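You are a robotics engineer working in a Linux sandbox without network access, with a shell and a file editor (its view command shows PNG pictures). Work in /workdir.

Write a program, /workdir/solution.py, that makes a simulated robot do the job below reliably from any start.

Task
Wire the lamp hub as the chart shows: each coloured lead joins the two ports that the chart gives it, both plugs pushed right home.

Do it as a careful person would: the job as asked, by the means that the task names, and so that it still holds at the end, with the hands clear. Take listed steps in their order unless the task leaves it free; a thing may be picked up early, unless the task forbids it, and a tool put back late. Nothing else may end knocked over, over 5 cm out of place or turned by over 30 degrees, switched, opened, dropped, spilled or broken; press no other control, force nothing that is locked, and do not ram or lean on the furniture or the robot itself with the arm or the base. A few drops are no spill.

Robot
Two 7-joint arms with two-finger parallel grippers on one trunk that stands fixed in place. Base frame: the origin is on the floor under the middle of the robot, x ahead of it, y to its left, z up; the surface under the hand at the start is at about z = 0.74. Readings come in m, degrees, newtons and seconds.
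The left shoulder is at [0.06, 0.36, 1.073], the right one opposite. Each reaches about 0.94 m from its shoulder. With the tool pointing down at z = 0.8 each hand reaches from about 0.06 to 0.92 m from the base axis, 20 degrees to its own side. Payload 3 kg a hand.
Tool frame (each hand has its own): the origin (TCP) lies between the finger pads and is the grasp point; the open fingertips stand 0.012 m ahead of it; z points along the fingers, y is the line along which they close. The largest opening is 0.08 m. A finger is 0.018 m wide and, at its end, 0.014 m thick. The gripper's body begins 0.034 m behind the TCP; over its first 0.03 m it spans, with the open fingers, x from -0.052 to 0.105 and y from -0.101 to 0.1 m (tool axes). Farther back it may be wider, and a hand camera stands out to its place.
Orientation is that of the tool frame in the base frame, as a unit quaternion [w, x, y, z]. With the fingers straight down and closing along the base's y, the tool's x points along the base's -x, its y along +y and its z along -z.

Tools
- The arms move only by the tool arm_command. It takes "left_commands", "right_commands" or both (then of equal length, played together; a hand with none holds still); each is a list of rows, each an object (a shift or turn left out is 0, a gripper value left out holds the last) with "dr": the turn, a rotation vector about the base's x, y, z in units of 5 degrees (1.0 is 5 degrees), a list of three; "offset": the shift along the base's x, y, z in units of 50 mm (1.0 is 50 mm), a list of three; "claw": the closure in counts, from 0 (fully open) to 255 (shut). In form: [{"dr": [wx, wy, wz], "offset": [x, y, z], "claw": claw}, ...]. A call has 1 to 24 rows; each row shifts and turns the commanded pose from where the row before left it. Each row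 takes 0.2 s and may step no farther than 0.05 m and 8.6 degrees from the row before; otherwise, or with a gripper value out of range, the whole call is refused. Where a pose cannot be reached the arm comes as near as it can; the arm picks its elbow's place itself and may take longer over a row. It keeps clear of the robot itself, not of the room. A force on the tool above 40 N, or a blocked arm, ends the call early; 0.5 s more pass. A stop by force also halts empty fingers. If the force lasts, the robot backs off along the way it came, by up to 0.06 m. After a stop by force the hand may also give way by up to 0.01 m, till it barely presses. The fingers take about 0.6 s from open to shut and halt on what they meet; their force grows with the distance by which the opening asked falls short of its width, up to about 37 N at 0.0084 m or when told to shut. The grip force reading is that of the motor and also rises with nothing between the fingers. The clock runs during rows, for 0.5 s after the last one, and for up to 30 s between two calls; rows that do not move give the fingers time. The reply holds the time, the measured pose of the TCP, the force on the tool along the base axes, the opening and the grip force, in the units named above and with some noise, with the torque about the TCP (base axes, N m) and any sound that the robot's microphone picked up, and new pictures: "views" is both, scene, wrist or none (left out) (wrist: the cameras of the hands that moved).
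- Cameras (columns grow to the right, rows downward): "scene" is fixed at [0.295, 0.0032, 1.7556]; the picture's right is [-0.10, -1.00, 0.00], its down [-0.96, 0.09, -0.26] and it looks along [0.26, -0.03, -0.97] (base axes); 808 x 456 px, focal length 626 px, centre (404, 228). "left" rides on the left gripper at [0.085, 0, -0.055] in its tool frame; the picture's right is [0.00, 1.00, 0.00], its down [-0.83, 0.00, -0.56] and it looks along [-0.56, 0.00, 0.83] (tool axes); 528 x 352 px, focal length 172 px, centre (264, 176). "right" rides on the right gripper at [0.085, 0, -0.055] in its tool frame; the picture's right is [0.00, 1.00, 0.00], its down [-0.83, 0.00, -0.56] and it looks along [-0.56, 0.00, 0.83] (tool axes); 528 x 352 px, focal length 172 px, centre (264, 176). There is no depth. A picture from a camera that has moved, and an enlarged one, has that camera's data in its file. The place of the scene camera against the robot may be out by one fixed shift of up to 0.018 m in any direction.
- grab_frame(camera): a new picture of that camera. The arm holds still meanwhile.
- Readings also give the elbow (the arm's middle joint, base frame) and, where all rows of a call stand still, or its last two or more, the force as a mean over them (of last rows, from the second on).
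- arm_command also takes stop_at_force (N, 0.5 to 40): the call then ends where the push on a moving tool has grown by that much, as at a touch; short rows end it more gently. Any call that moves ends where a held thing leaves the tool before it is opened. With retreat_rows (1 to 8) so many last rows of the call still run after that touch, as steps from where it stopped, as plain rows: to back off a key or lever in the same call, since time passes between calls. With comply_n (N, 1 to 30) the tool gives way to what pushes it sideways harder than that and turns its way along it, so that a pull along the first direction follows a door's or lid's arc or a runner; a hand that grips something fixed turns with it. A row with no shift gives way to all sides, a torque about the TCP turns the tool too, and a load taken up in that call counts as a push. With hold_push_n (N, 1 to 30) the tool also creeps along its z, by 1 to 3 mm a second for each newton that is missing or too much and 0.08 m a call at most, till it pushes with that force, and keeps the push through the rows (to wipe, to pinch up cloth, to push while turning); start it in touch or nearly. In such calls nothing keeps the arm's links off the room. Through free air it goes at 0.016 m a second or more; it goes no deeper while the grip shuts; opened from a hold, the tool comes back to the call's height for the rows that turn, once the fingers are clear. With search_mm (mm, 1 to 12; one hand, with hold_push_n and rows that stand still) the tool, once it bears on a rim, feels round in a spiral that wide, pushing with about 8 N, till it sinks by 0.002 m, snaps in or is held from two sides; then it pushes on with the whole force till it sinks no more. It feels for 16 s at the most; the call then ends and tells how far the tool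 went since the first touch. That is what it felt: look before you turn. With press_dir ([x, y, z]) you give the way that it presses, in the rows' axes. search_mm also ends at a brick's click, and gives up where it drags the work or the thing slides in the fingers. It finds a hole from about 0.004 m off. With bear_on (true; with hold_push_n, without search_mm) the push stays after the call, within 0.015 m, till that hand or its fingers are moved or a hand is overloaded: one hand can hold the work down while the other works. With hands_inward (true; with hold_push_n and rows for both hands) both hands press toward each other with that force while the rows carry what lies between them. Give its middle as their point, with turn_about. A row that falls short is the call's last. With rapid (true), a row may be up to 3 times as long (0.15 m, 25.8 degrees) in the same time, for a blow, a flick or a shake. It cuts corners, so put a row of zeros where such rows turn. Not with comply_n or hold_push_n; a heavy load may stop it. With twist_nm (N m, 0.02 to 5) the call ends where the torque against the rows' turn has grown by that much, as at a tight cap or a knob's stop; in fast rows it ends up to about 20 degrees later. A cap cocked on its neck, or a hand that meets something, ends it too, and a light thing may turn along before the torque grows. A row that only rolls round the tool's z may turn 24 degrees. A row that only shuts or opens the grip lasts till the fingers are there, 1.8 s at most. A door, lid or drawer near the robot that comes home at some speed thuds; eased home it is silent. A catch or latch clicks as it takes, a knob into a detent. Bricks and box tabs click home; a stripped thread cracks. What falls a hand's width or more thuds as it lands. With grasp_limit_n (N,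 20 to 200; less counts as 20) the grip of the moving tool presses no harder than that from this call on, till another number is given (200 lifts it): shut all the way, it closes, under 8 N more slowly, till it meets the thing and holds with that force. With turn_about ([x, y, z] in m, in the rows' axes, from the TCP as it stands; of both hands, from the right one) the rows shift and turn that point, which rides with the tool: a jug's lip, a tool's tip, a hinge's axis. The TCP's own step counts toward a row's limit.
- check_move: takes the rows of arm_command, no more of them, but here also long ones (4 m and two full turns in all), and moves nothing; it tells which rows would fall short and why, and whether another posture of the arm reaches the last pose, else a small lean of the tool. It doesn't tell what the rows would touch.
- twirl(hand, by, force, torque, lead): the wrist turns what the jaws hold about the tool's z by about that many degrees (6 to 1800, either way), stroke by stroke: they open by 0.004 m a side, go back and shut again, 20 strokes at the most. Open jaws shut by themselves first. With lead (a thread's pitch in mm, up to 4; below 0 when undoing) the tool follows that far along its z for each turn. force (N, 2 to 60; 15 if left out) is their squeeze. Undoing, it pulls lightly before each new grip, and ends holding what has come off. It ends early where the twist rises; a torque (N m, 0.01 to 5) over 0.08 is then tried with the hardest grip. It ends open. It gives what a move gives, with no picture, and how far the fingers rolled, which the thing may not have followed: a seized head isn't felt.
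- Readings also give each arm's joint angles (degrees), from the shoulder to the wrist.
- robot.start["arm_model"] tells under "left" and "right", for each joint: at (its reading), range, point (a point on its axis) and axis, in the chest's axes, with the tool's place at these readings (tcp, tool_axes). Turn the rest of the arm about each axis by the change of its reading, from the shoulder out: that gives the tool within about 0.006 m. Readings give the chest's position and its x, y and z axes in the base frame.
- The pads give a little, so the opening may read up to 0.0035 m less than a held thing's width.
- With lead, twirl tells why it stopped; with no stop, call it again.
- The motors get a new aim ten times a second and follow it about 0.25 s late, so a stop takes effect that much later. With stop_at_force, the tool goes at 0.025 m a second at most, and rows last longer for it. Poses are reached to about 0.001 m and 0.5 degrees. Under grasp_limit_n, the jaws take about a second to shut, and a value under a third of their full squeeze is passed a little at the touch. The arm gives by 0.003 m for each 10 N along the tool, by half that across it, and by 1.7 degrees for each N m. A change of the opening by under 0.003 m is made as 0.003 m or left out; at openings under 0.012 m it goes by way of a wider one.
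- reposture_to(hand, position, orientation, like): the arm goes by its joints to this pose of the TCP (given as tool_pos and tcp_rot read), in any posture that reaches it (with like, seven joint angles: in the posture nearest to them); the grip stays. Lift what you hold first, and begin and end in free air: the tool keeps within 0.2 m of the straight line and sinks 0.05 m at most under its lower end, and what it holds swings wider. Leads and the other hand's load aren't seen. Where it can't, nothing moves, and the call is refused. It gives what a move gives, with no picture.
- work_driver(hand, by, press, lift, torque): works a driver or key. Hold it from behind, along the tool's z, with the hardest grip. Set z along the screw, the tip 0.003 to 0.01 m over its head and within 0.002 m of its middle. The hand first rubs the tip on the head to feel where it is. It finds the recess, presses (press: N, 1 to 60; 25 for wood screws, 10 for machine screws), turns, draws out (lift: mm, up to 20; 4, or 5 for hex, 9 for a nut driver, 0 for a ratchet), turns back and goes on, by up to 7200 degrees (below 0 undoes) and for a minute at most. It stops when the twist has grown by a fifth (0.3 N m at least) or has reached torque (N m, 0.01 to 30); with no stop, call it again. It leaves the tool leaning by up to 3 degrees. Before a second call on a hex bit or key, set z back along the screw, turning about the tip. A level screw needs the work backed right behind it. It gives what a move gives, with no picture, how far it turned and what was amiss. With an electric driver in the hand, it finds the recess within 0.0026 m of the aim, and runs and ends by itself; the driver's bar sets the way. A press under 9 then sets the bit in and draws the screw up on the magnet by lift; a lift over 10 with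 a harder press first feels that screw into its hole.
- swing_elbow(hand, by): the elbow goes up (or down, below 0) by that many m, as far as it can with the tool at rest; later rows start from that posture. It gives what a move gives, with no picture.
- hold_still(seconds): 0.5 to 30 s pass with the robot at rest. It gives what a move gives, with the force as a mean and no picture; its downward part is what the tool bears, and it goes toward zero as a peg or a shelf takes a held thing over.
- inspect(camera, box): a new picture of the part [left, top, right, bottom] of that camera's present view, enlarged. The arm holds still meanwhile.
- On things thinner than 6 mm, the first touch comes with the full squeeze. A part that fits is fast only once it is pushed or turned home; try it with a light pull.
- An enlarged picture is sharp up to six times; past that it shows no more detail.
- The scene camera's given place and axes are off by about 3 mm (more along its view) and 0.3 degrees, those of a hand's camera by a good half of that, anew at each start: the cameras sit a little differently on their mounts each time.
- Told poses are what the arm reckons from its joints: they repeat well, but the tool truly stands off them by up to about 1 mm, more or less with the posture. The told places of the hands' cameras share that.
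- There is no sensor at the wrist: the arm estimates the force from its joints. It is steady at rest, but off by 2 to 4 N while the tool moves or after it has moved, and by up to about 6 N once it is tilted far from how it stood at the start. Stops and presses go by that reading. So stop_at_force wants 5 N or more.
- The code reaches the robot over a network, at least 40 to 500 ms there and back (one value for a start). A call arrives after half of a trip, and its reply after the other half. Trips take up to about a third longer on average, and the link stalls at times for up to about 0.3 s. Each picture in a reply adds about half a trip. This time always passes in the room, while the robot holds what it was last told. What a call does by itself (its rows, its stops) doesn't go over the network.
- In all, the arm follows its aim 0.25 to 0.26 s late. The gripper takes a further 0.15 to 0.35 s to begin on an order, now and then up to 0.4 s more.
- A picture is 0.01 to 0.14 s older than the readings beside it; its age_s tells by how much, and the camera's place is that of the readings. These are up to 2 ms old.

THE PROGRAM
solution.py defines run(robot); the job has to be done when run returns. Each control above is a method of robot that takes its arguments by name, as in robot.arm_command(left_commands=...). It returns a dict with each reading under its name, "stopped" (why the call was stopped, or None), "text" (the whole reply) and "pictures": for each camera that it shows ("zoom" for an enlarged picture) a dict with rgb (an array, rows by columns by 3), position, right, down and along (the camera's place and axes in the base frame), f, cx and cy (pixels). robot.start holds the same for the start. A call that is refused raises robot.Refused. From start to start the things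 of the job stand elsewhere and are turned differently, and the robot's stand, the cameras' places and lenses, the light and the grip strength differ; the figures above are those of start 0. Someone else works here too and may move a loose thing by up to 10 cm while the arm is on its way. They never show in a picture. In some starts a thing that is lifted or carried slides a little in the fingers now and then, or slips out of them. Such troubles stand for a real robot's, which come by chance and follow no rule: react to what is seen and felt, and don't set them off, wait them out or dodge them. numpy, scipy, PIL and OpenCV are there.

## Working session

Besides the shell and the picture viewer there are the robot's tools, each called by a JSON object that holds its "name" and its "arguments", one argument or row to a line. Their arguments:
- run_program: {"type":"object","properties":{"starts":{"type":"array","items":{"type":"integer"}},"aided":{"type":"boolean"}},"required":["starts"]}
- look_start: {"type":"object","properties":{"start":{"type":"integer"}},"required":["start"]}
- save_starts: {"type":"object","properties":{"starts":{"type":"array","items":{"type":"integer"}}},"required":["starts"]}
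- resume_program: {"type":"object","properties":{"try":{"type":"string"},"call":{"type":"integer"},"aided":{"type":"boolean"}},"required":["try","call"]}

Start 0 reads:
time: 0.0
left_tool_pos: [0.6284, 0.1891, 1.0975]
left_tcp_rot: [0.0, 0.0, 1.0, 0.0]
left_contact_force: [0.0, 0.0, 0.0]
left_ft_torque: [0.0, 0.0, 0.0]
left_width: 0.0799
left_finger_force: 0.0
left_joint angles: [11.5, 6.9, 5.5, 105.8, -0.7, 67.3, 17.3]
left_elbow: [0.1749, 0.3279, 1.377]
right_tool_pos: [0.5167, -0.3694, 1.018]
right_tcp_rot: [0.0, 0.0, 1.0, 0.0]
right_contact_force: [0.0, 0.0, 0.0]
right_ft_torque: [0.0, 0.0, 0.0]
right_width: 0.0799
right_finger_force: 0.1
right_joint angles: [-1.0, -11.7, -0.2, 140.2, -0.1, 51.5, -1.2]
right_elbow: [0.0771, -0.3612, 1.3987]
chest position: [0.0, -0.0001, 1.0732]
chest axes: [[1.0, 0.0004, 0.0], [-0.0004, 1.0, 0.0], [0.0, 0.0, 1.0]]
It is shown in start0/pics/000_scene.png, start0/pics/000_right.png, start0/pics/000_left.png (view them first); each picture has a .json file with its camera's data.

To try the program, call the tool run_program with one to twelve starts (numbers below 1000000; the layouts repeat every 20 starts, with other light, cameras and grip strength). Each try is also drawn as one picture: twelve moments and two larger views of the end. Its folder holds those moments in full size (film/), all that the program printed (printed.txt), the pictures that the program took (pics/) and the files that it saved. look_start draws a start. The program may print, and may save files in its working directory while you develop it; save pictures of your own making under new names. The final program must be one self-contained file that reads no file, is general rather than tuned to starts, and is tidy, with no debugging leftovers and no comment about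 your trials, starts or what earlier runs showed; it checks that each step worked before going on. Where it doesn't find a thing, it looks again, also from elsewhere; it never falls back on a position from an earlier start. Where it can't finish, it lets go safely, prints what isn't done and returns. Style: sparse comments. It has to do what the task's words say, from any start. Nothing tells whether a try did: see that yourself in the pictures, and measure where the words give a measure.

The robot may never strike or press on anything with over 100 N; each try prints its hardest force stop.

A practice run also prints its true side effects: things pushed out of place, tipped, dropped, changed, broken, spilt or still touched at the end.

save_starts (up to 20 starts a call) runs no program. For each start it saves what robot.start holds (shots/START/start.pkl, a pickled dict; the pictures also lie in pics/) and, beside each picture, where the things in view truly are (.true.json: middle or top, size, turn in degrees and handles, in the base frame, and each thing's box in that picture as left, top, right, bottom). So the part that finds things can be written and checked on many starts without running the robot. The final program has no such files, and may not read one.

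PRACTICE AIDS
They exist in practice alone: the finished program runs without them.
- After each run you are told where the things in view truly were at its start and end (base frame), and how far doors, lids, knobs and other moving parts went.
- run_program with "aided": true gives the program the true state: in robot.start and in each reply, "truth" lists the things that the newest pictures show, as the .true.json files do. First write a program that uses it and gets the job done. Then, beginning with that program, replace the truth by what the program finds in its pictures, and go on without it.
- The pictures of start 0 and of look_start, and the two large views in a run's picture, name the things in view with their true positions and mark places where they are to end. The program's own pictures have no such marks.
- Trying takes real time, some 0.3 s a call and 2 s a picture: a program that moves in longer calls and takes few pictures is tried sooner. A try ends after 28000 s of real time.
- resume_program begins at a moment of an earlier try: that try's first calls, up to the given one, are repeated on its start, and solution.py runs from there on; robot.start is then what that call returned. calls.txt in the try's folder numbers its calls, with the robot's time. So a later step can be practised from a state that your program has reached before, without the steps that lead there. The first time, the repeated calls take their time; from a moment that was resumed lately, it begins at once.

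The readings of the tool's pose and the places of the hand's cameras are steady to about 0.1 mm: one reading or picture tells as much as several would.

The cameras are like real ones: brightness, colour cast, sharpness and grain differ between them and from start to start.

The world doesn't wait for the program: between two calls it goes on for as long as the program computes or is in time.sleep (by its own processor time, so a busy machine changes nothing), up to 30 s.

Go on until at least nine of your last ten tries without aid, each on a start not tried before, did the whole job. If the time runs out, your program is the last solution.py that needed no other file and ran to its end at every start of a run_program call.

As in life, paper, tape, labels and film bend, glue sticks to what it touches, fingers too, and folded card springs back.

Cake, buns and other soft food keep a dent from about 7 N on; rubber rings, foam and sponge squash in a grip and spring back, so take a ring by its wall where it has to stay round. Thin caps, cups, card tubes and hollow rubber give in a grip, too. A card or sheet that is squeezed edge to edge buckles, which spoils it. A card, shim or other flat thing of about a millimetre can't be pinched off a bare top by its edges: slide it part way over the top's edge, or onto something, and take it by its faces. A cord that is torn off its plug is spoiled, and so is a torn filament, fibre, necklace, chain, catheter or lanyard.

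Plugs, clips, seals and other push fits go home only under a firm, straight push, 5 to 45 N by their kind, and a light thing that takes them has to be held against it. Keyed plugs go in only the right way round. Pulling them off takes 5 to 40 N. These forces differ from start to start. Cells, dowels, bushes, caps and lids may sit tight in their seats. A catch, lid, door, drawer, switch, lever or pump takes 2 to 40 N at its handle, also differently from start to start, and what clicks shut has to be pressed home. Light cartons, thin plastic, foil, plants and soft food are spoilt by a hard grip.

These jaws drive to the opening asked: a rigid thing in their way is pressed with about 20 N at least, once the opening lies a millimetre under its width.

```bash
cd /workdir; ls -laR . | head -50; for f in start0/pics/*.json; do echo $f; cat $f; echo; done
```

```text
.:
total 16
drwxr-xr-x  4 agent agent 4096 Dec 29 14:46 .
drwxr-xr-x 22 root  root  4096 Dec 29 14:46 ..
drwxr-xr-x  2 agent agent 4096 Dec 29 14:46 pics
drwxr-xr-x  3 agent agent 4096 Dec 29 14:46 start0

./pics:
total 8
drwxr-xr-x 2 agent agent 4096 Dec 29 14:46 .
drwxr-xr-x 4 agent agent 4096 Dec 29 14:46 ..

./start0:
total 12
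drwxr-xr-x 3 agent agent 4096 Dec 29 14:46 .
drwxr-xr-x 4 agent agent 4096 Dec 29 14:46 ..
drwxr-xr-x 2 agent agent 4096 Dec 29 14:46 pics

./start0/pics:
total 1120
drwxr-xr-x 2 agent agent   4096 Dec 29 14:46 .
drwxr-xr-x 3 agent agent   4096 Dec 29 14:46 ..
-rw-r--r-- 1 agent agent    194 Jan  1  1970 000_left.json
-rw-r--r-- 1 agent agent 265792 Jan  1  1970 000_left.png
-rw-r--r-- 1 agent agent    195 Jan  1  1970 000_right.json
-rw-r--r-- 1 agent agent 302289 Jan  1  1970 000_right.png
-rw-r--r-- 1 agent agent    195 Jan  1  1970 000_scene.json
-rw-r--r-- 1 agent agent 553250 Jan  1  1970 000_scene.png
start0/pics/000_left.json
{"position": [0.544, 0.1895, 1.1524], "right": [-0.0009, 1.0, -0.0005], "down": [0.8274, 0.001, 0.5618], "along": [0.5618, 0.0002, -0.8274], "f": 171.6, "cx": 264.0, "cy": 176.0, "age_s": 0.081}
start0/pics/000_right.json
{"position": [0.432, -0.3688, 1.0732], "right": [-0.0011, 1.0, -0.0011], "down": [0.8272, 0.0015, 0.562], "along": [0.562, -0.0004, -0.8272], "f": 171.6, "cx": 264.0, "cy": 176.0, "age_s": 0.077}
start0/pics/000_scene.json
{"position": [0.295, 0.0032, 1.7556], "right": [-0.096, -0.9954, 0.0], "down": [-0.9611, 0.0927, -0.2602], "along": [0.259, -0.025, -0.9656], "f": 626.4, "cx": 404.0, "cy": 228.0, "age_s": 0.094}
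```

View /workdir/start0/pics/000_scene.png

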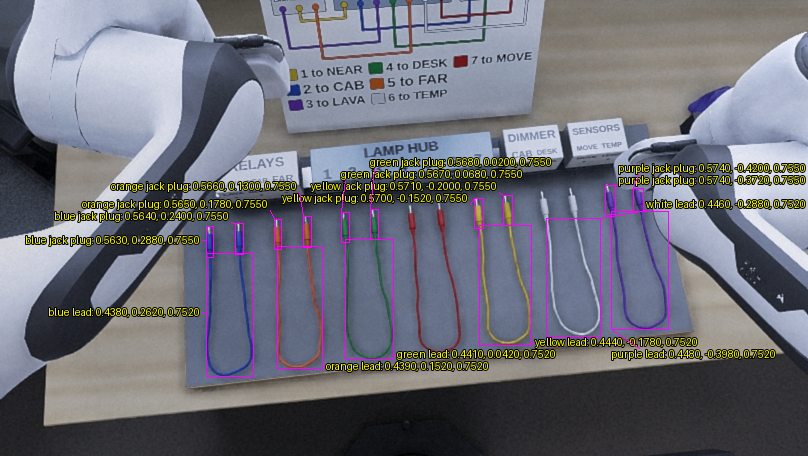

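View /workdir/start0/pics/000_left.png

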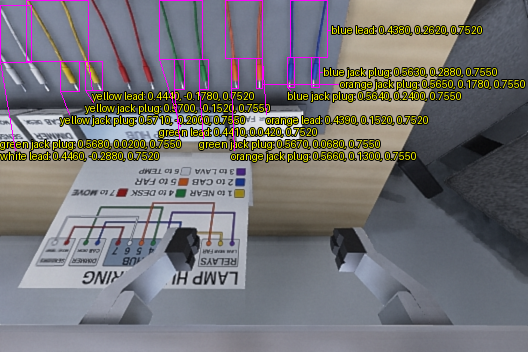

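View /workdir/start0/pics/000_right.png

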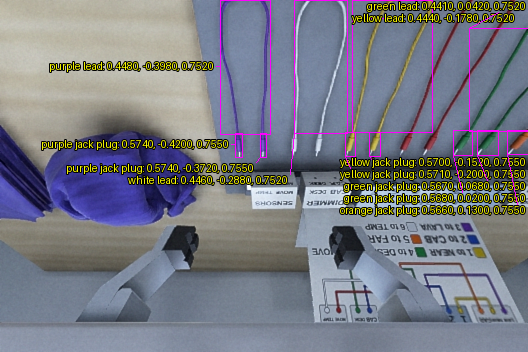

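{"name": "save_starts", "arguments": {
  "starts": [0,1,2,3,4,5,6,7,8,9,10,11,12,13,14,15,16,17,18,19]
}}

```text
shots/0: start.pkl, pics/000_scene.true.json, pics/000_right.true.json, pics/000_left.true.json
shots/1: start.pkl, pics/000_scene.true.json, pics/000_right.true.json, pics/000_left.true.json
shots/2: start.pkl, pics/000_scene.true.json, pics/000_right.true.json, pics/000_left.true.json
shots/3: start.pkl, pics/000_scene.true.json, pics/000_right.true.json, pics/000_left.true.json
shots/4: start.pkl, pics/000_scene.true.json, pics/000_right.true.json, pics/000_left.true.json
shots/5: start.pkl, pics/000_scene.true.json, pics/000_right.true.json, pics/000_left.true.json
shots/6: start.pkl, pics/000_scene.true.json, pics/000_right.true.json, pics/000_left.true.json
shots/7: start.pkl, pics/000_scene.true.json, pics/000_right.true.json, pics/000_left.true.json
shots/8: start.pkl, pics/000_scene.true.json, pics/000_right.true.json, pics/000_left.true.json
shots/9: start.pkl, pics/000_scene.true.json, pics/000_right.true.json, pics/000_left.true.json
shots/10: start.pkl, pics/000_scene.true.json, pics/000_right.true.json, pics/000_left.true.json
shots/11: start.pkl, pics/000_scene.true.json, pics/000_right.true.json, pics/000_left.true.json
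shots/12: start.pkl, pics/000_scene.true.json, pics/000_right.true.json, pics/000_left.true.json
shots/13: start.pkl, pics/000_scene.true.json, pics/000_right.true.json, pics/000_left.true.json
shots/14: start.pkl, pics/000_scene.true.json, pics/000_right.true.json, pics/000_left.true.json
shots/15: start.pkl, pics/000_scene.true.json, pics/000_right.true.json, pics/000_left.true.json
shots/16: start.pkl, pics/000_scene.true.json, pics/000_right.true.json, pics/000_left.true.json
shots/17: start.pkl, pics/000_scene.true.json, pics/000_right.true.json, pics/000_left.true.json
shots/18: start.pkl, pics/000_scene.true.json, pics/000_right.true.json, pics/000_left.true.json
shots/19: start.pkl, pics/000_scene.true.json, pics/000_right.true.json, pics/000_left.true.json
```

```bash
cd /workdir; ls -R shots | head -40; nproc; free -g; python3 -c "import cv2, scipy, numpy, PIL; print(cv2.__version__, scipy.__version__, numpy.__version__, PIL.__version__)"; python3 --version; pip list 2>/dev/null; fc-list | head -30
```

```text
shots:
0
1
10
11
12
13
14
15
16
17
18
19
2
3
4
5
6
7
8
9

shots/0:
pics
start.pkl

shots/0/pics:
000_left.json
000_left.png
000_left.true.json
000_right.json
000_right.png
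000_right.true.json
000_scene.json
000_scene.png
000_scene.true.json

shots/1:
pics
start.pkl
2
               total        used        free      shared  buff/cache   available
Mem:               3           0           3           0           0           3
Swap:              0           0           0
4.12.0 1.16.1 2.3.5 12.3.0
Python 3.13.15bash: fc-list: command not found
```

```bash
cd /workdir; cat shots/0/pics/000_scene.true.json; echo; python3 -c "
import pickle
d=pickle.load(open('shots/0/start.pkl','rb'))
for k,v in d.items():
    if k=='pictures':
        for c,p in v.items(): print(c,{a:(b if a!='rgb' else b.shape) for a,b in p.items()})
    else: print(k,repr(v))
"
```

```text
{"time_s": 0.0, "things": [{"name": "yellow lead", "centre": [0.444, -0.178, 0.752], "corners": [[0.365, -0.152, 0.752], [0.368, -0.204, 0.752], [0.547, -0.2, 0.755], [0.547, -0.152, 0.755]], "top_z": 0.755, "box": [479, 225, 531, 345]}, {"name": "yellow jack plug", "centre": [0.57, -0.152, 0.755], "size": [0.011, 0.011, 0.051], "yaw": -89.0, "tilt": 90, "foot_top_z": [0.75, 0.761], "box": [474, 198, 483, 228]}, {"name": "yellow jack plug", "centre": [0.571, -0.2, 0.755], "size": [0.011, 0.011, 0.051], "yaw": -89.0, "tilt": 90, "foot_top_z": [0.75, 0.761], "box": [503, 195, 512, 225]}, {"name": "blue lead", "centre": [0.438, 0.262, 0.752], "corners": [[0.355, 0.284, 0.752], [0.364, 0.232, 0.752], [0.541, 0.24, 0.755], [0.54, 0.288, 0.755]], "top_z": 0.755, "box": [206, 253, 253, 376]}, {"name": "blue jack plug", "centre": [0.563, 0.288, 0.755], "size": [0.011, 0.011, 0.051], "yaw": -89.0, "tilt": 90, "foot_top_z": [0.75, 0.761], "box": [206, 226, 213, 257]}, {"name": "blue jack plug", "centre": [0.564, 0.24, 0.755], "size": [0.011, 0.011, 0.051], "yaw": -89.0, "tilt": 90, "foot_top_z":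 [0.75, 0.761], "box": [235, 223, 243, 254]}, {"name": "purple lead", "centre": [0.448, -0.398, 0.752], "corners": [[0.368, -0.372, 0.752], [0.371, -0.423, 0.752], [0.551, -0.42, 0.755], [0.55, -0.372, 0.755]], "top_z": 0.755, "box": [611, 211, 668, 329]}, {"name": "purple jack plug", "centre": [0.574, -0.372, 0.755], "size": [0.011, 0.011, 0.051], "yaw": -89.0, "tilt": 90, "foot_top_z": [0.75, 0.761], "box": [605, 185, 615, 214]}, {"name": "purple jack plug", "centre": [0.574, -0.42, 0.755], "size": [0.011, 0.011, 0.051], "yaw": -89.0, "tilt": 90, "foot_top_z": [0.75, 0.761], "box": [633, 188, 643, 211]}, {"name": "green lead", "centre": [0.441, 0.042, 0.752], "corners": [[0.365, 0.064, 0.752], [0.364, 0.016, 0.752], [0.544, 0.02, 0.755], [0.543, 0.068, 0.755]], "top_z": 0.755, "box": [345, 239, 393, 359]}, {"name": "green jack plug", "centre": [0.567, 0.068, 0.755], "size": [0.011, 0.011, 0.051], "yaw": -89.0, "tilt": 90, "foot_top_z": [0.75, 0.761], "box": [341, 212, 349, 242]}, {"name": "green jack plug", "centre": [0.568, 0.02, 0.755], "size": [0.011, 0.011, 0.051], "yaw": -89.0, "tilt": 90, "foot_top_z": [0.75, 0.761], "box": [370, 209, 378, 239]}, {"name": "orange lead", "centre": [0.439, 0.152, 0.752], "corners": [[0.36, 0.178, 0.752], [0.363, 0.126, 0.752], [0.542, 0.13, 0.755], [0.542, 0.178, 0.755]], "top_z": 0.755, "box": [277, 246, 322, 368]}, {"name": "orange jack plug", "centre": [0.565, 0.178, 0.755], "size": [0.011, 0.011, 0.051], "yaw": -89.0, "tilt": 90, "foot_top_z": [0.75, 0.761], "box": [274, 219, 281, 249]}, {"name": "orange jack plug", "centre": [0.566, 0.13, 0.755], "size": [0.011, 0.011, 0.051], "yaw": -89.0, "tilt": 90, "foot_top_z": [0.75, 0.761], "box": [303, 216, 311, 247]}, {"name": "white lead", "centre": [0.446, -0.288, 0.752], "corners":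 [[0.37, -0.266, 0.752], [0.369, -0.314, 0.752], [0.549, -0.31, 0.755], [0.548, -0.262, 0.755]], "top_z": 0.755, "box": [546, 218, 600, 336]}]}
stopped None
text 'time: 0.0\nleft_tool_pos: [0.6284, 0.1891, 1.0975]\nleft_tcp_rot: [0.0, 0.0, 1.0, 0.0]\nleft_contact_force: [0.0, 0.0, 0.0]\nleft_ft_torque: [0.0, 0.0, 0.0]\nleft_width: 0.0799\nleft_finger_force: 0.0\nleft_joint angles: [11.5, 6.9, 5.5, 105.8, -0.7, 67.3, 17.3]\nleft_elbow: [0.1749, 0.3279, 1.377]\nright_tool_pos: [0.5167, -0.3694, 1.018]\nright_tcp_rot: [0.0, 0.0, 1.0, 0.0]\nright_contact_force: [0.0, 0.0, 0.0]\nright_ft_torque: [0.0, 0.0, 0.0]\nright_width: 0.0799\nright_finger_force: 0.1\nright_joint angles: [-1.0, -11.7, -0.2, 140.2, -0.1, 51.5, -1.2]\nright_elbow: [0.0771, -0.3612, 1.3987]\nchest position: [0.0, -0.0001, 1.0732]\nchest axes: [[1.0, 0.0004, 0.0], [-0.0004, 1.0, 0.0], [0.0, 0.0, 1.0]]'
time 0.0
left_tool_pos [0.6284, 0.1891, 1.0975]
left_tcp_rot [0.0, 0.0, 1.0, 0.0]
left_contact_force [0.0, 0.0, 0.0]
left_ft_torque [0.0, 0.0, 0.0]
left_width 0.0799
left_finger_force 0.0
left_joint angles [11.5, 6.9, 5.5, 105.8, -0.7, 67.3, 17.3]
left_elbow [0.1749, 0.3279, 1.377]
right_tool_pos [0.5167, -0.3694, 1.018]
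right_tcp_rot [0.0, 0.0, 1.0, 0.0]
right_contact_force [0.0, 0.0, 0.0]
right_ft_torque [0.0, 0.0, 0.0]
right_width 0.0799
right_finger_force 0.1
right_joint angles [-1.0, -11.7, -0.2, 140.2, -0.1, 51.5, -1.2]
right_elbow [0.0771, -0.3612, 1.3987]
chest position [0.0, -0.0001, 1.0732]
chest axes [[1.0, 0.0004, 0.0], [-0.0004, 1.0, 0.0], [0.0, 0.0, 1.0]]
scene {'position': array([0.295 , 0.0032, 1.7556]), 'right': array([-0.096 , -0.9954,  0.    ]), 'down': array([-0.9611,  0.0927, -0.2602]), 'along': array([ 0.259 , -0.025 , -0.9656]), 'f': 626.4, 'cx': 404.0, 'cy': 228.0, 'age_s': 0.094, 'rgb': (456, 808, 3)}
right {'position': array([ 0.432 , -0.3688,  1.0732]), 'right': array([-0.0011,  1.    , -0.0011]), 'down': array([0.8272, 0.0015, 0.562 ]), 'along': array([ 5.620e-01, -4.000e-04, -8.272e-01]), 'f': 171.6, 'cx': 264.0, 'cy': 176.0, 'age_s': 0.077, 'rgb': (352, 528, 3)}
left {'position': array([0.544 , 0.1895, 1.1524]), 'right': array([-9.e-04,  1.e+00, -5.e-04]), 'down': array([0.8274, 0.001 , 0.5618]), 'along': array([ 5.618e-01,  2.000e-04, -8.274e-01]), 'f': 171.6, 'cx': 264.0, 'cy': 176.0, 'age_s': 0.081, 'rgb': (352, 528, 3)}
arm_model {'left': {'at': [11.51, 6.91, 5.49, 105.84, -0.73, 67.31, 17.25], 'range': [[-164.0, 164.0], [-99.0, 99.0], [-164.0, 164.0], [6.0, 174.0], [-164.0, 164.0], [-33.0, 179.0], [-209.0, 119.0]], 'point': [[0.06, 0.36, 0.0], [0.06, 0.36, 0.0], [0.0973, 0.3524, 0.3137], [0.1756, 0.3284, 0.3038], [0.5446, 0.215, 0.2316], [0.5446, 0.215, 0.2316], [0.6286, 0.189, 0.1246]], 'axis': [[0.0, 0.0, -1.0], [0.1995, 0.9799, 0.0], [-0.118, 0.024, -0.9927], [0.2916, 0.9565, -0.0115], [-0.881, 0.2733, 0.3862], [0.2963, 0.9551, 0.0002], [0.0004, -0.0004, 1.0]], 'slides': [False, False, False, False, False, False, False], 'tcp': [0.6286, 0.189, 0.0246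], 'tool_axes': [[-1.0, -0.0003, 0.0004], [-0.0003, 1.0, 0.0004], [-0.0004, 0.0004, -1.0]]}, 'right': {'at': [-1.0, -11.72, -0.22, 140.18, -0.08, 51.55, -1.2], 'range': [[-164.0, 164.0], [-99.0, 99.0], [-164.0, 164.0], [6.0, 174.0], [-164.0, 164.0], [-33.0, 179.0], [-209.0, 119.0]], 'point': [[0.06, -0.36, 0.0], [0.06, -0.36, 0.0], [-0.0042, -0.3589, 0.3094], [0.0766, -0.3606, 0.3262], [0.4285, -0.368, 0.152], [0.4285, -0.368, 0.152], [0.5165, -0.3698, 0.045]], 'axis': [[0.0, 0.0, 1.0], [0.0175, 0.9998, 0.0], [-0.2031, 0.0035, 0.9791], [0.0213, 0.9998, 0.0008], [0.7829, -0.0162, -0.6219], [0.0204, 0.9998, -0.0003], [-0.0001, -0.0003, -1.0]], 'slides': [False, False, False, False, False, False, False], 'tcp': [0.5165, -0.3698, -0.055], 'tool_axes': [[-1.0, -0.0005, 0.0001], [-0.0005, 1.0, -0.0003], [-0.0001, -0.0003, -1.0]]}}
```

```bash
cd /workdir; mkdir -p v; python3 -c "
from PIL import Image
for g in range(5):
    M=Image.new('RGB',(1616,912))
    for i in range(4):
        M.paste(Image.open(f'shots/{g*4+i}/pics/000_scene.png'),((i%2)*808,(i//2)*456))
    M.save(f'v/m{g}.png')
"
```

```text
(no output)
```

View /workdir/v/m0.png

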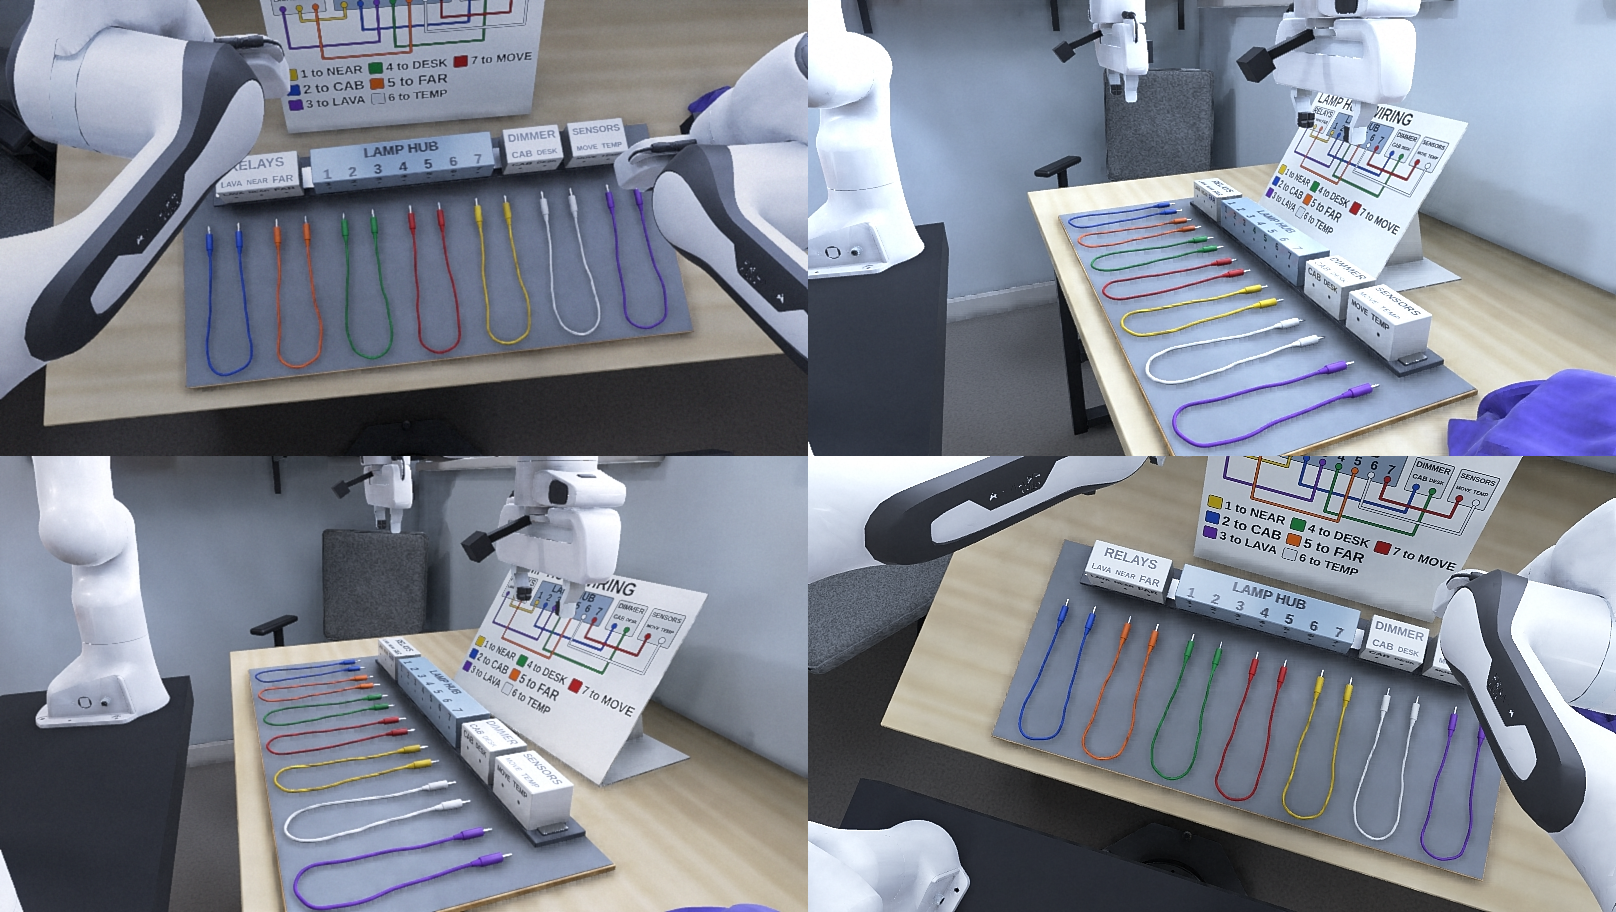

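View /workdir/v/m1.png

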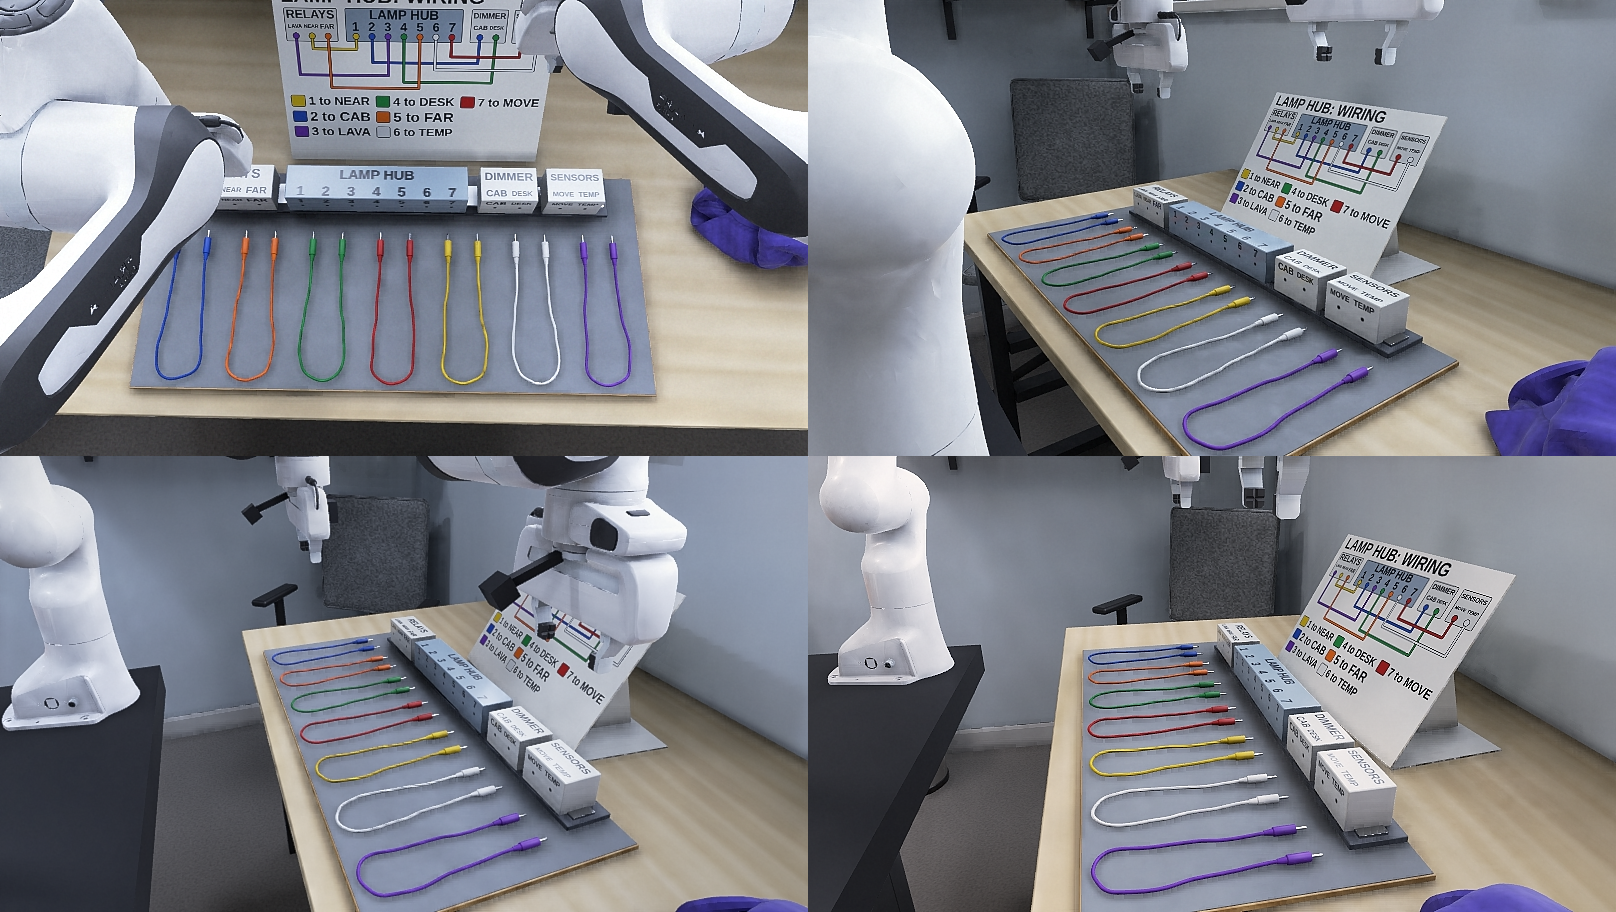

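View /workdir/v/m2.png

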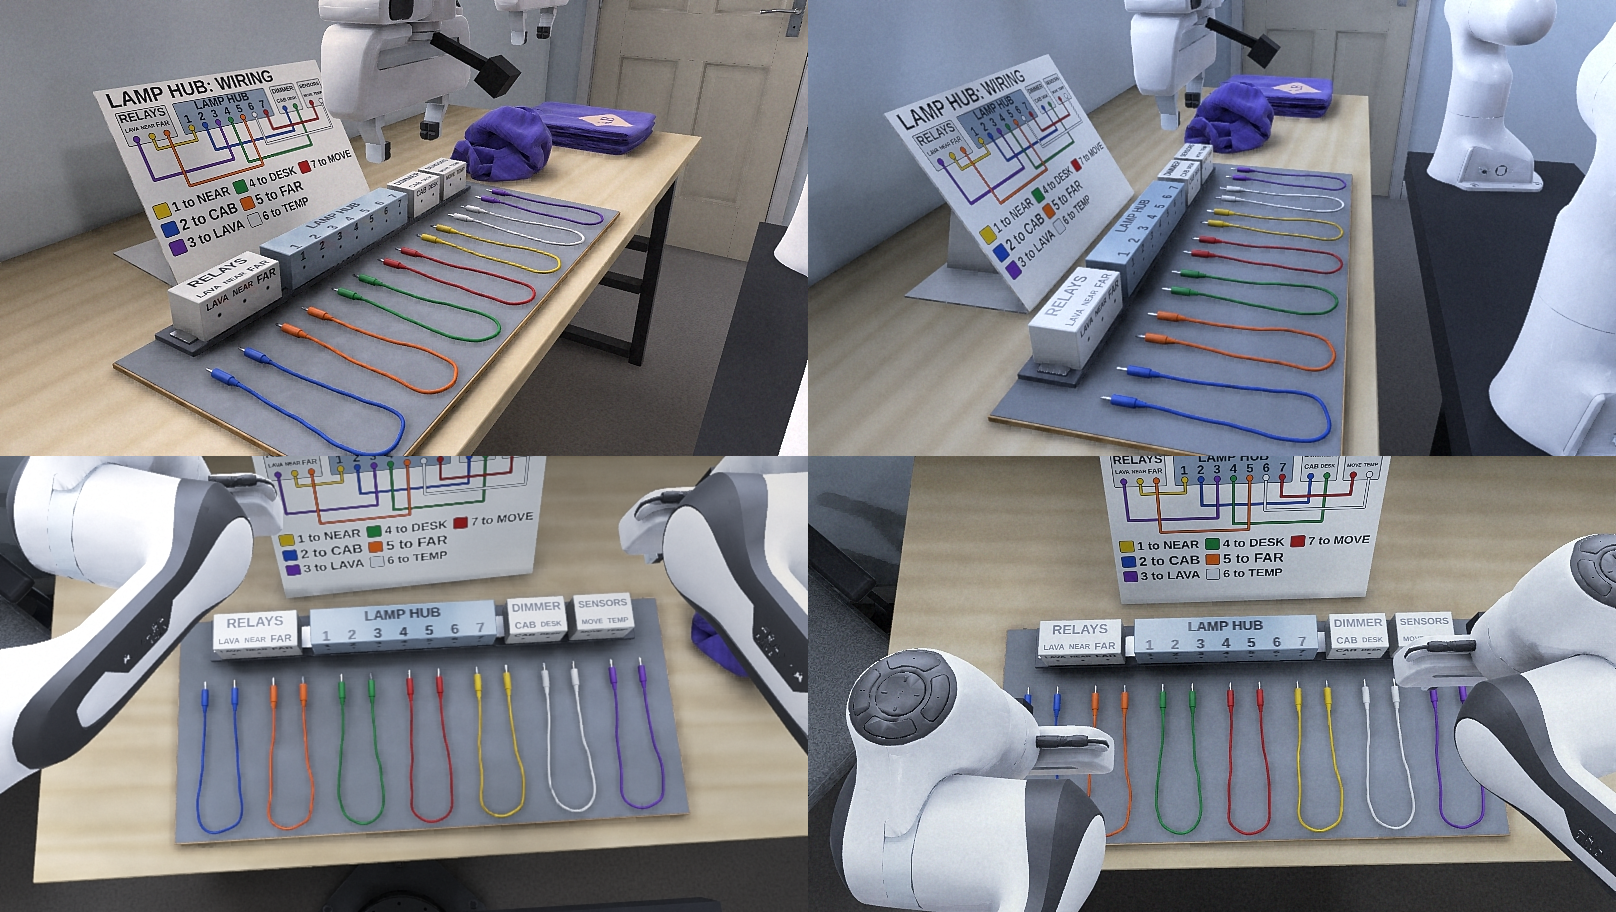

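View /workdir/v/m3.png

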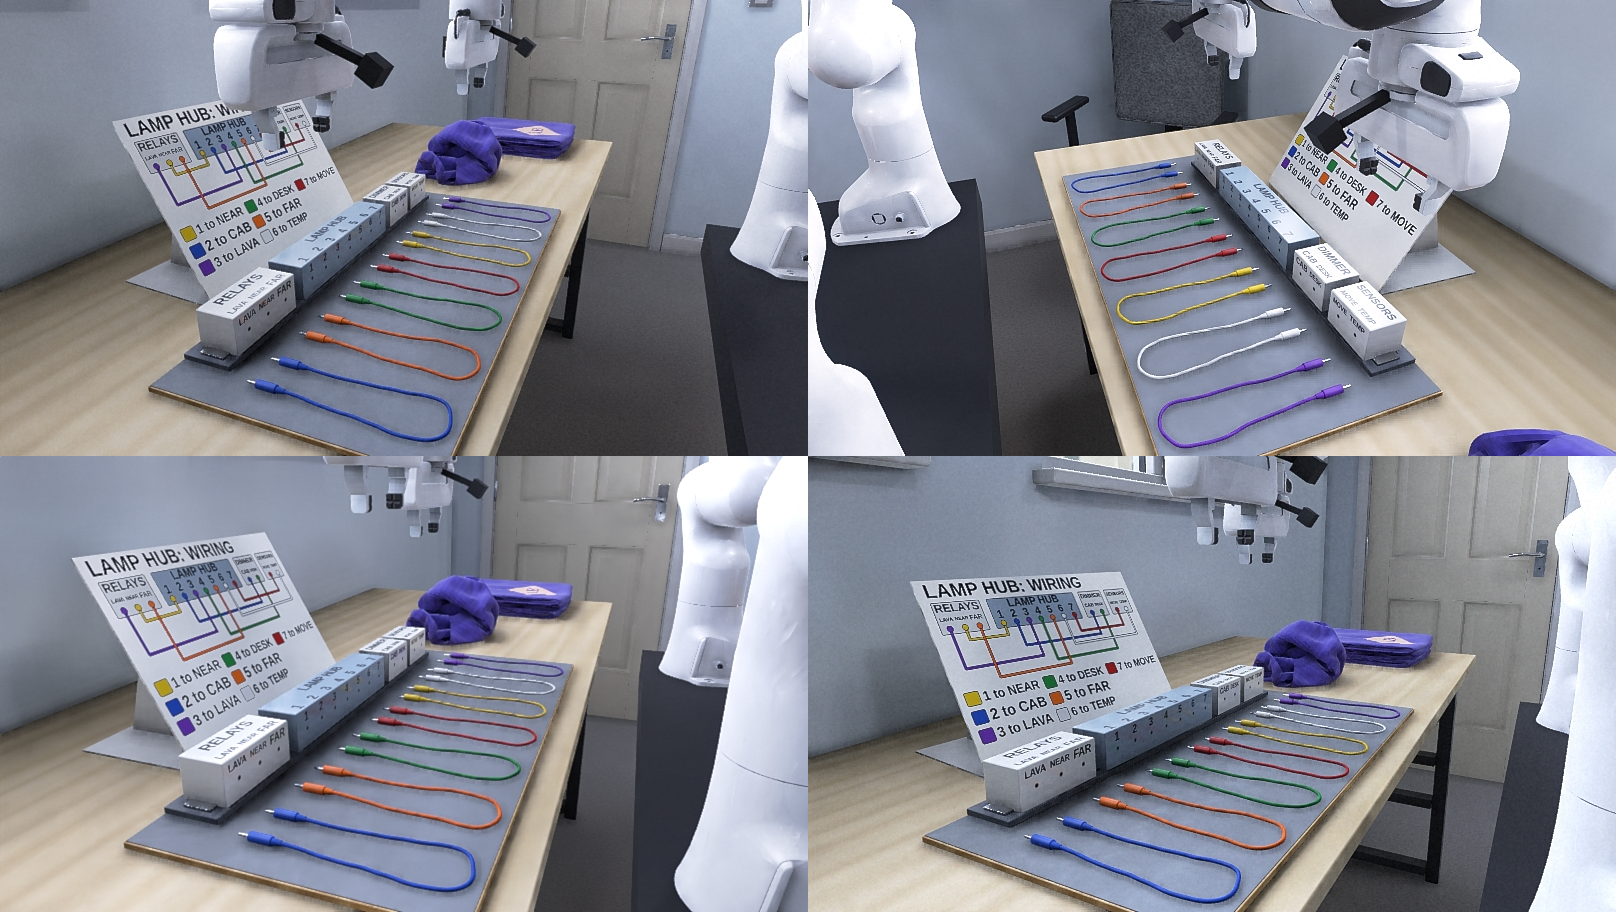

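View /workdir/v/m4.png

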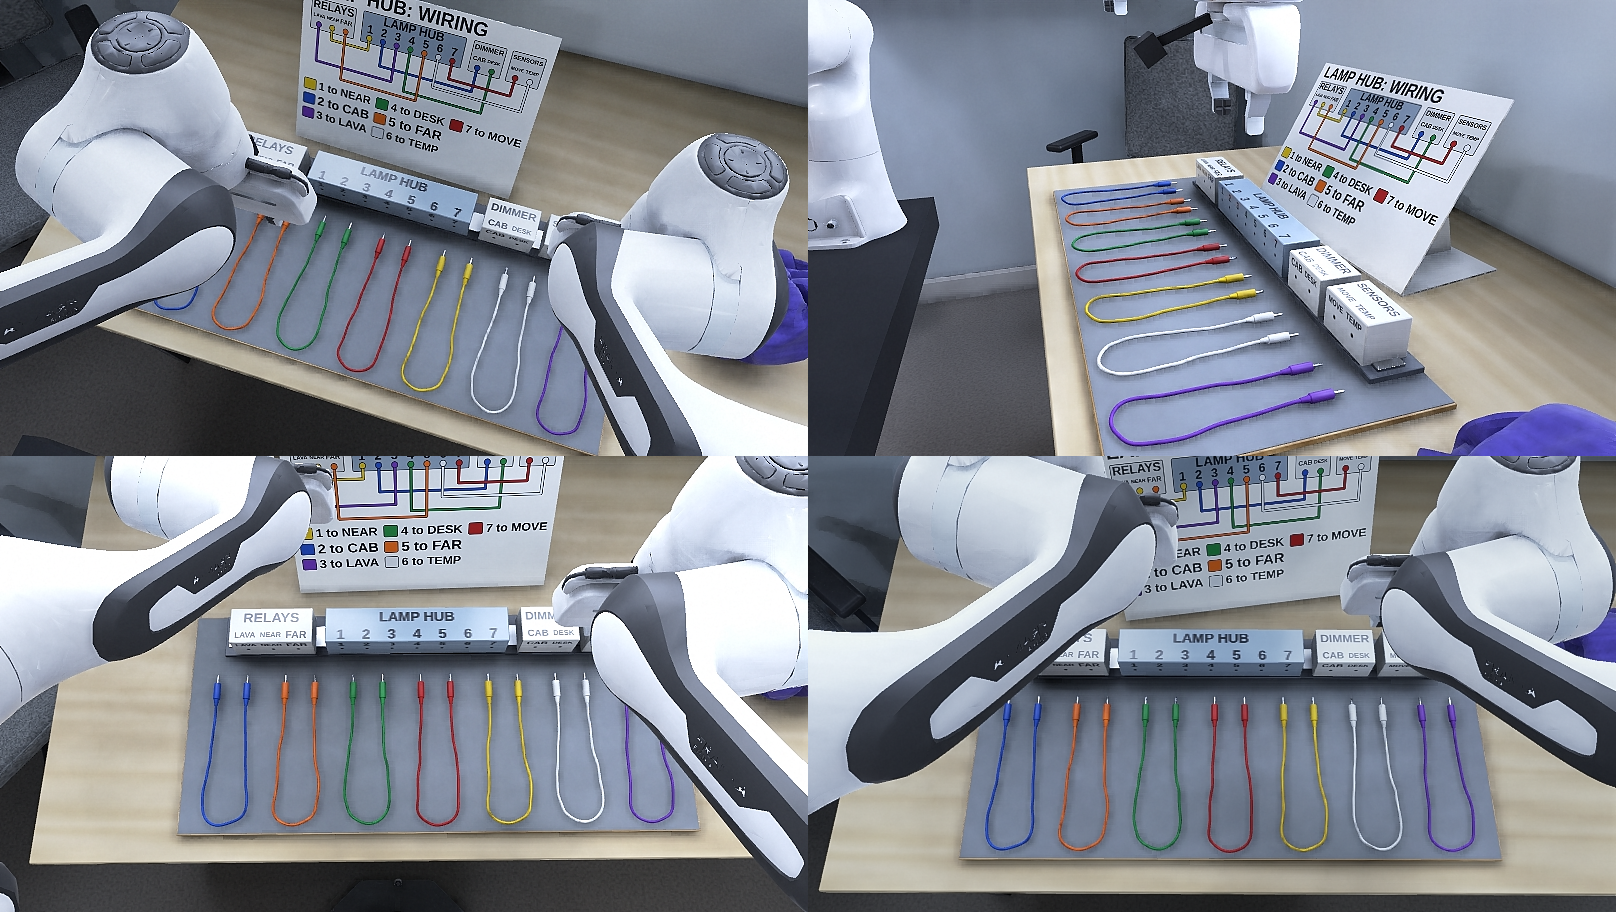

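```bash
cd /workdir; python3 -c "
import json,pickle,numpy as np
names=set()
for s in range(20):
    d=pickle.load(open(f'shots/{s}/start.pkl','rb'))
    th={}
    for c in ['scene','left','right']:
        for t in json.load(open(f'shots/{s}/pics/000_{c}.true.json'))['things']:
            th[(t['name'],tuple(t['centre']))]=t
            names.add(t['name'])
    pl=[t for t in th.values() if 'plug' in t['name']]
    pl.sort(key=lambda t:-t['centre'][1])
    print(s,d['pictures']['scene']['position'],d['pictures']['scene']['f'],d['pictures']['left']['f'],d['pictures']['right']['f'],d['left_tool_pos'],d['right_tool_pos'],d['chest position'],len(pl))
    print('    ',pl[0]['name'],pl[0]['centre'],pl[0]['yaw'],pl[-1]['name'],pl[-1]['centre'],pl[-1]['yaw'], set(t['yaw'] for t in pl))
print(names)
"
```

```text
0 [0.295  0.0032 1.7556] 626.4 171.6 171.6 [0.6284, 0.1891, 1.0975] [0.5167, -0.3694, 1.018] [0.0, -0.0001, 1.0732] 10
     blue jack plug [0.563, 0.288, 0.755] -89.0 purple jack plug [0.574, -0.42, 0.755] -89.0 {-89.0}
1 [ 0.2562 -0.7387  1.1636] 545.4 171.6 171.6 [0.4947, 0.1985, 1.0339] [0.6132, -0.2368, 1.0423] [0.0001, -0.0001, 1.073] 10
     blue jack plug [0.619, 0.37, 0.755] -90.0 purple jack plug [0.615, -0.338, 0.755] -90.0 {-90.0}
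2 [ 0.2802 -0.7035  1.1655] 517.7 171.6 171.6 [0.5871, 0.3407, 1.0673] [0.6432, -0.1449, 1.0135] [0.0, 0.0001, 1.0732] 10
     blue jack plug [0.517, 0.427, 0.755] -90.0 purple jack plug [0.52, -0.281, 0.755] -90.0 {-90.0}
3 [ 0.2451 -0.0713  1.7563] 626.4 171.6 171.6 [0.6396, 0.1653, 1.0901] [0.5699, -0.3415, 1.0144] [0.0002, -0.0001, 1.073] 10
     blue jack plug [0.513, 0.273, 0.755] -89.0 purple jack plug [0.519, -0.435, 0.755] -90.0 {-90.0, -89.0}
4 [0.2453 0.0569 1.7366] 626.4 171.6 171.6 [0.5336, 0.3169, 1.0999] [0.6802, -0.1589, 1.111] [0.0001, -0.0001, 1.0729] 10
     blue jack plug [0.568, 0.429, 0.755] -90.0 purple jack plug [0.571, -0.279, 0.755] -90.0 {-90.0}
5 [ 0.0516 -0.7445  1.1457] 554.1 171.6 171.6 [0.5526, 0.1467, 1.033] [0.5872, -0.2794, 1.1059] [0.0001, -0.0, 1.0732] 10
     blue jack plug [0.52, 0.316, 0.755] -91.0 purple jack plug [0.514, -0.392, 0.755] -91.0 {-91.0, -90.0}
6 [ 0.3064 -0.6701  1.2417] 519.2 171.6 171.6 [0.4758, 0.2716, 1.0181] [0.6494, -0.2573, 1.0167] [0.0001, 0.0001, 1.0732] 10
     blue jack plug [0.613, 0.436, 0.755] -89.0 purple jack plug [0.623, -0.272, 0.755] -89.0 {-89.0}
7 [ 0.4339 -0.8108  1.1574] 554.2 171.6 171.6 [0.6039, 0.273, 1.0716] [0.5881, -0.3292, 1.1142] [0.0001, -0.0001, 1.0731] 10
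     blue jack plug [0.622, 0.339, 0.755] -90.0 purple jack plug [0.626, -0.369, 0.755] -90.0 {-90.0}
8 [0.1483 0.7322 1.1801] 611.1 171.6 171.6 [0.4626, 0.2329, 1.0142] [0.4969, -0.1595, 1.079] [-0.0001, 0.0, 1.073] 10
     blue jack plug [0.614, 0.367, 0.755] -90.0 purple jack plug [0.613, -0.341, 0.755] -90.0 {-90.0}
9 [0.3111 0.9027 1.2037] 579.1 171.6 171.6 [0.5011, 0.2635, 1.0179] [0.5339, -0.1238, 1.1145] [0.0, 0.0001, 1.073] 10
     blue jack plug [0.514, 0.468, 0.755] -90.0 purple jack plug [0.517, -0.24, 0.755] -90.0 {-90.0}
10 [ 0.2866 -0.02    1.7547] 626.4 171.6 171.6 [0.6348, 0.1938, 1.0729] [0.573, -0.3572, 1.1094] [-0.0, 0.0, 1.0728] 10
     blue jack plug [0.523, 0.287, 0.755] -90.0 purple jack plug [0.522, -0.421, 0.755] -90.0 {-90.0}
11 [0.3972 0.1053 1.7525] 626.4 171.6 171.6 [0.5114, 0.3035, 1.0661] [0.6037, -0.1986, 1.0403] [-0.0001, -0.0, 1.0731] 10
     blue jack plug [0.665, 0.402, 0.755] -90.0 purple jack plug [0.667, -0.306, 0.755] -90.0 {-90.0}
12 [0.3118 0.7337 1.1738] 557.3 171.6 171.6 [0.6532, 0.2275, 1.0352] [0.6079, -0.2593, 1.0278] [0.0001, -0.0001, 1.0728] 10
     blue jack plug [0.66, 0.32, 0.755] -89.0 purple jack plug [0.675, -0.388, 0.755] -89.0 {-89.0}
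13 [ 0.2523 -0.7177  1.282 ] 537.8 171.6 171.6 [0.6366, 0.1945, 1.0182] [0.6135, -0.3194, 1.0249] [0.0, 0.0, 1.073] 10
     blue jack plug [0.57, 0.366, 0.755] -91.0 purple jack plug [0.561, -0.342, 0.755] -91.0 {-91.0}
14 [0.2002 0.8816 1.1064] 601.6 171.6 171.6 [0.4713, 0.2464, 1.0747] [0.5536, -0.1533, 1.0155] [0.0001, 0.0001, 1.073] 10
     blue jack plug [0.518, 0.454, 0.755] -90.0 purple jack plug [0.519, -0.254, 0.755] -90.0 {-90.0}
15 [0.1421 0.8684 1.0656] 598.6 171.6 171.6 [0.4622, 0.247, 1.0682] [0.5999, -0.1324, 1.0362] [0.0, 0.0001, 1.0731] 10
     blue jack plug [0.572, 0.451, 0.755] -90.0 purple jack plug [0.567, -0.256, 0.755] -90.0 {-90.0}
16 [ 0.2734 -0.0888  1.7254] 590.4 171.6 171.6 [0.5004, 0.1825, 1.082] [0.5689, -0.2799, 1.0216] [-0.0001, 0.0, 1.073] 10
     blue jack plug [0.623, 0.388, 0.755] -90.0 purple jack plug [0.619, -0.32, 0.755] -90.0 {-90.0}
17 [ 0.3587 -0.7398  1.1593] 572.2 171.6 171.6 [0.5138, 0.2073, 1.1167] [0.5748, -0.1684, 1.0224] [0.0002, -0.0, 1.073] 10
     blue jack plug [0.626, 0.387, 0.755] -91.0 purple jack plug [0.619, -0.321, 0.755] -91.0 {-91.0, -90.0}
18 [ 0.2245 -0.0155  1.7421] 626.4 171.6 171.6 [0.6513, 0.1623, 1.0254] [0.4828, -0.2727, 1.101] [0.0001, -0.0002, 1.0729] 10
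     blue jack plug [0.518, 0.281, 0.755] -90.0 purple jack plug [0.518, -0.427, 0.755] -90.0 {-90.0}
19 [0.1816 0.0344 1.7115] 626.4 171.6 171.6 [0.5528, 0.1664, 1.1193] [0.5429, -0.2149, 1.0386] [-0.0001, 0.0, 1.073] 10
     blue jack plug [0.523, 0.355, 0.755] -90.0 purple jack plug [0.525, -0.353, 0.755] -90.0 {-90.0}
{'yellow jack plug', 'green jack plug', 'blue lead', 'white lead', 'orange lead', 'purple jack plug', 'purple lead', 'green lead', 'yellow lead', 'orange jack plug', 'blue jack plug'}
```

{"name": "look_start", "arguments": {
  "start": 13
}}

```text
time: 0.0
left_tool_pos: [0.6366, 0.1945, 1.0182]
left_tcp_rot: [0.0, -0.001, 1.0, 0.0]
left_contact_force: [0.0, 0.0, 0.0]
left_ft_torque: [0.0, 0.0, 0.0]
left_width: 0.08
left_finger_force: 0.1
left_joint angles: [12.8, 11.8, 3.5, 111.3, -0.8, 56.9, 16.6]
left_elbow: [0.1998, 0.323, 1.3661]
right_tool_pos: [0.6135, -0.3194, 1.0249]
right_tcp_rot: [0.0, 0.0, 1.0, 0.0]
right_contact_force: [0.0, 0.0, 0.0]
right_ft_torque: [0.0, 0.0, 0.0]
right_width: 0.08
right_finger_force: 0.1
right_joint angles: [4.4, 4.0, -0.3, 120.7, 0.1, 55.3, 4.1]
right_elbow: [0.1641, -0.3519, 1.383]
chest position: [0.0, 0.0, 1.073]
chest axes: [[1.0, 0.0004, 0.0], [-0.0004, 1.0, 0.0], [0.0, 0.0, 1.0]]
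pictures: runs/002_start13/pics/000_scene.png, runs/002_start13/pics/000_right.png, runs/002_start13/pics/000_left.png
```

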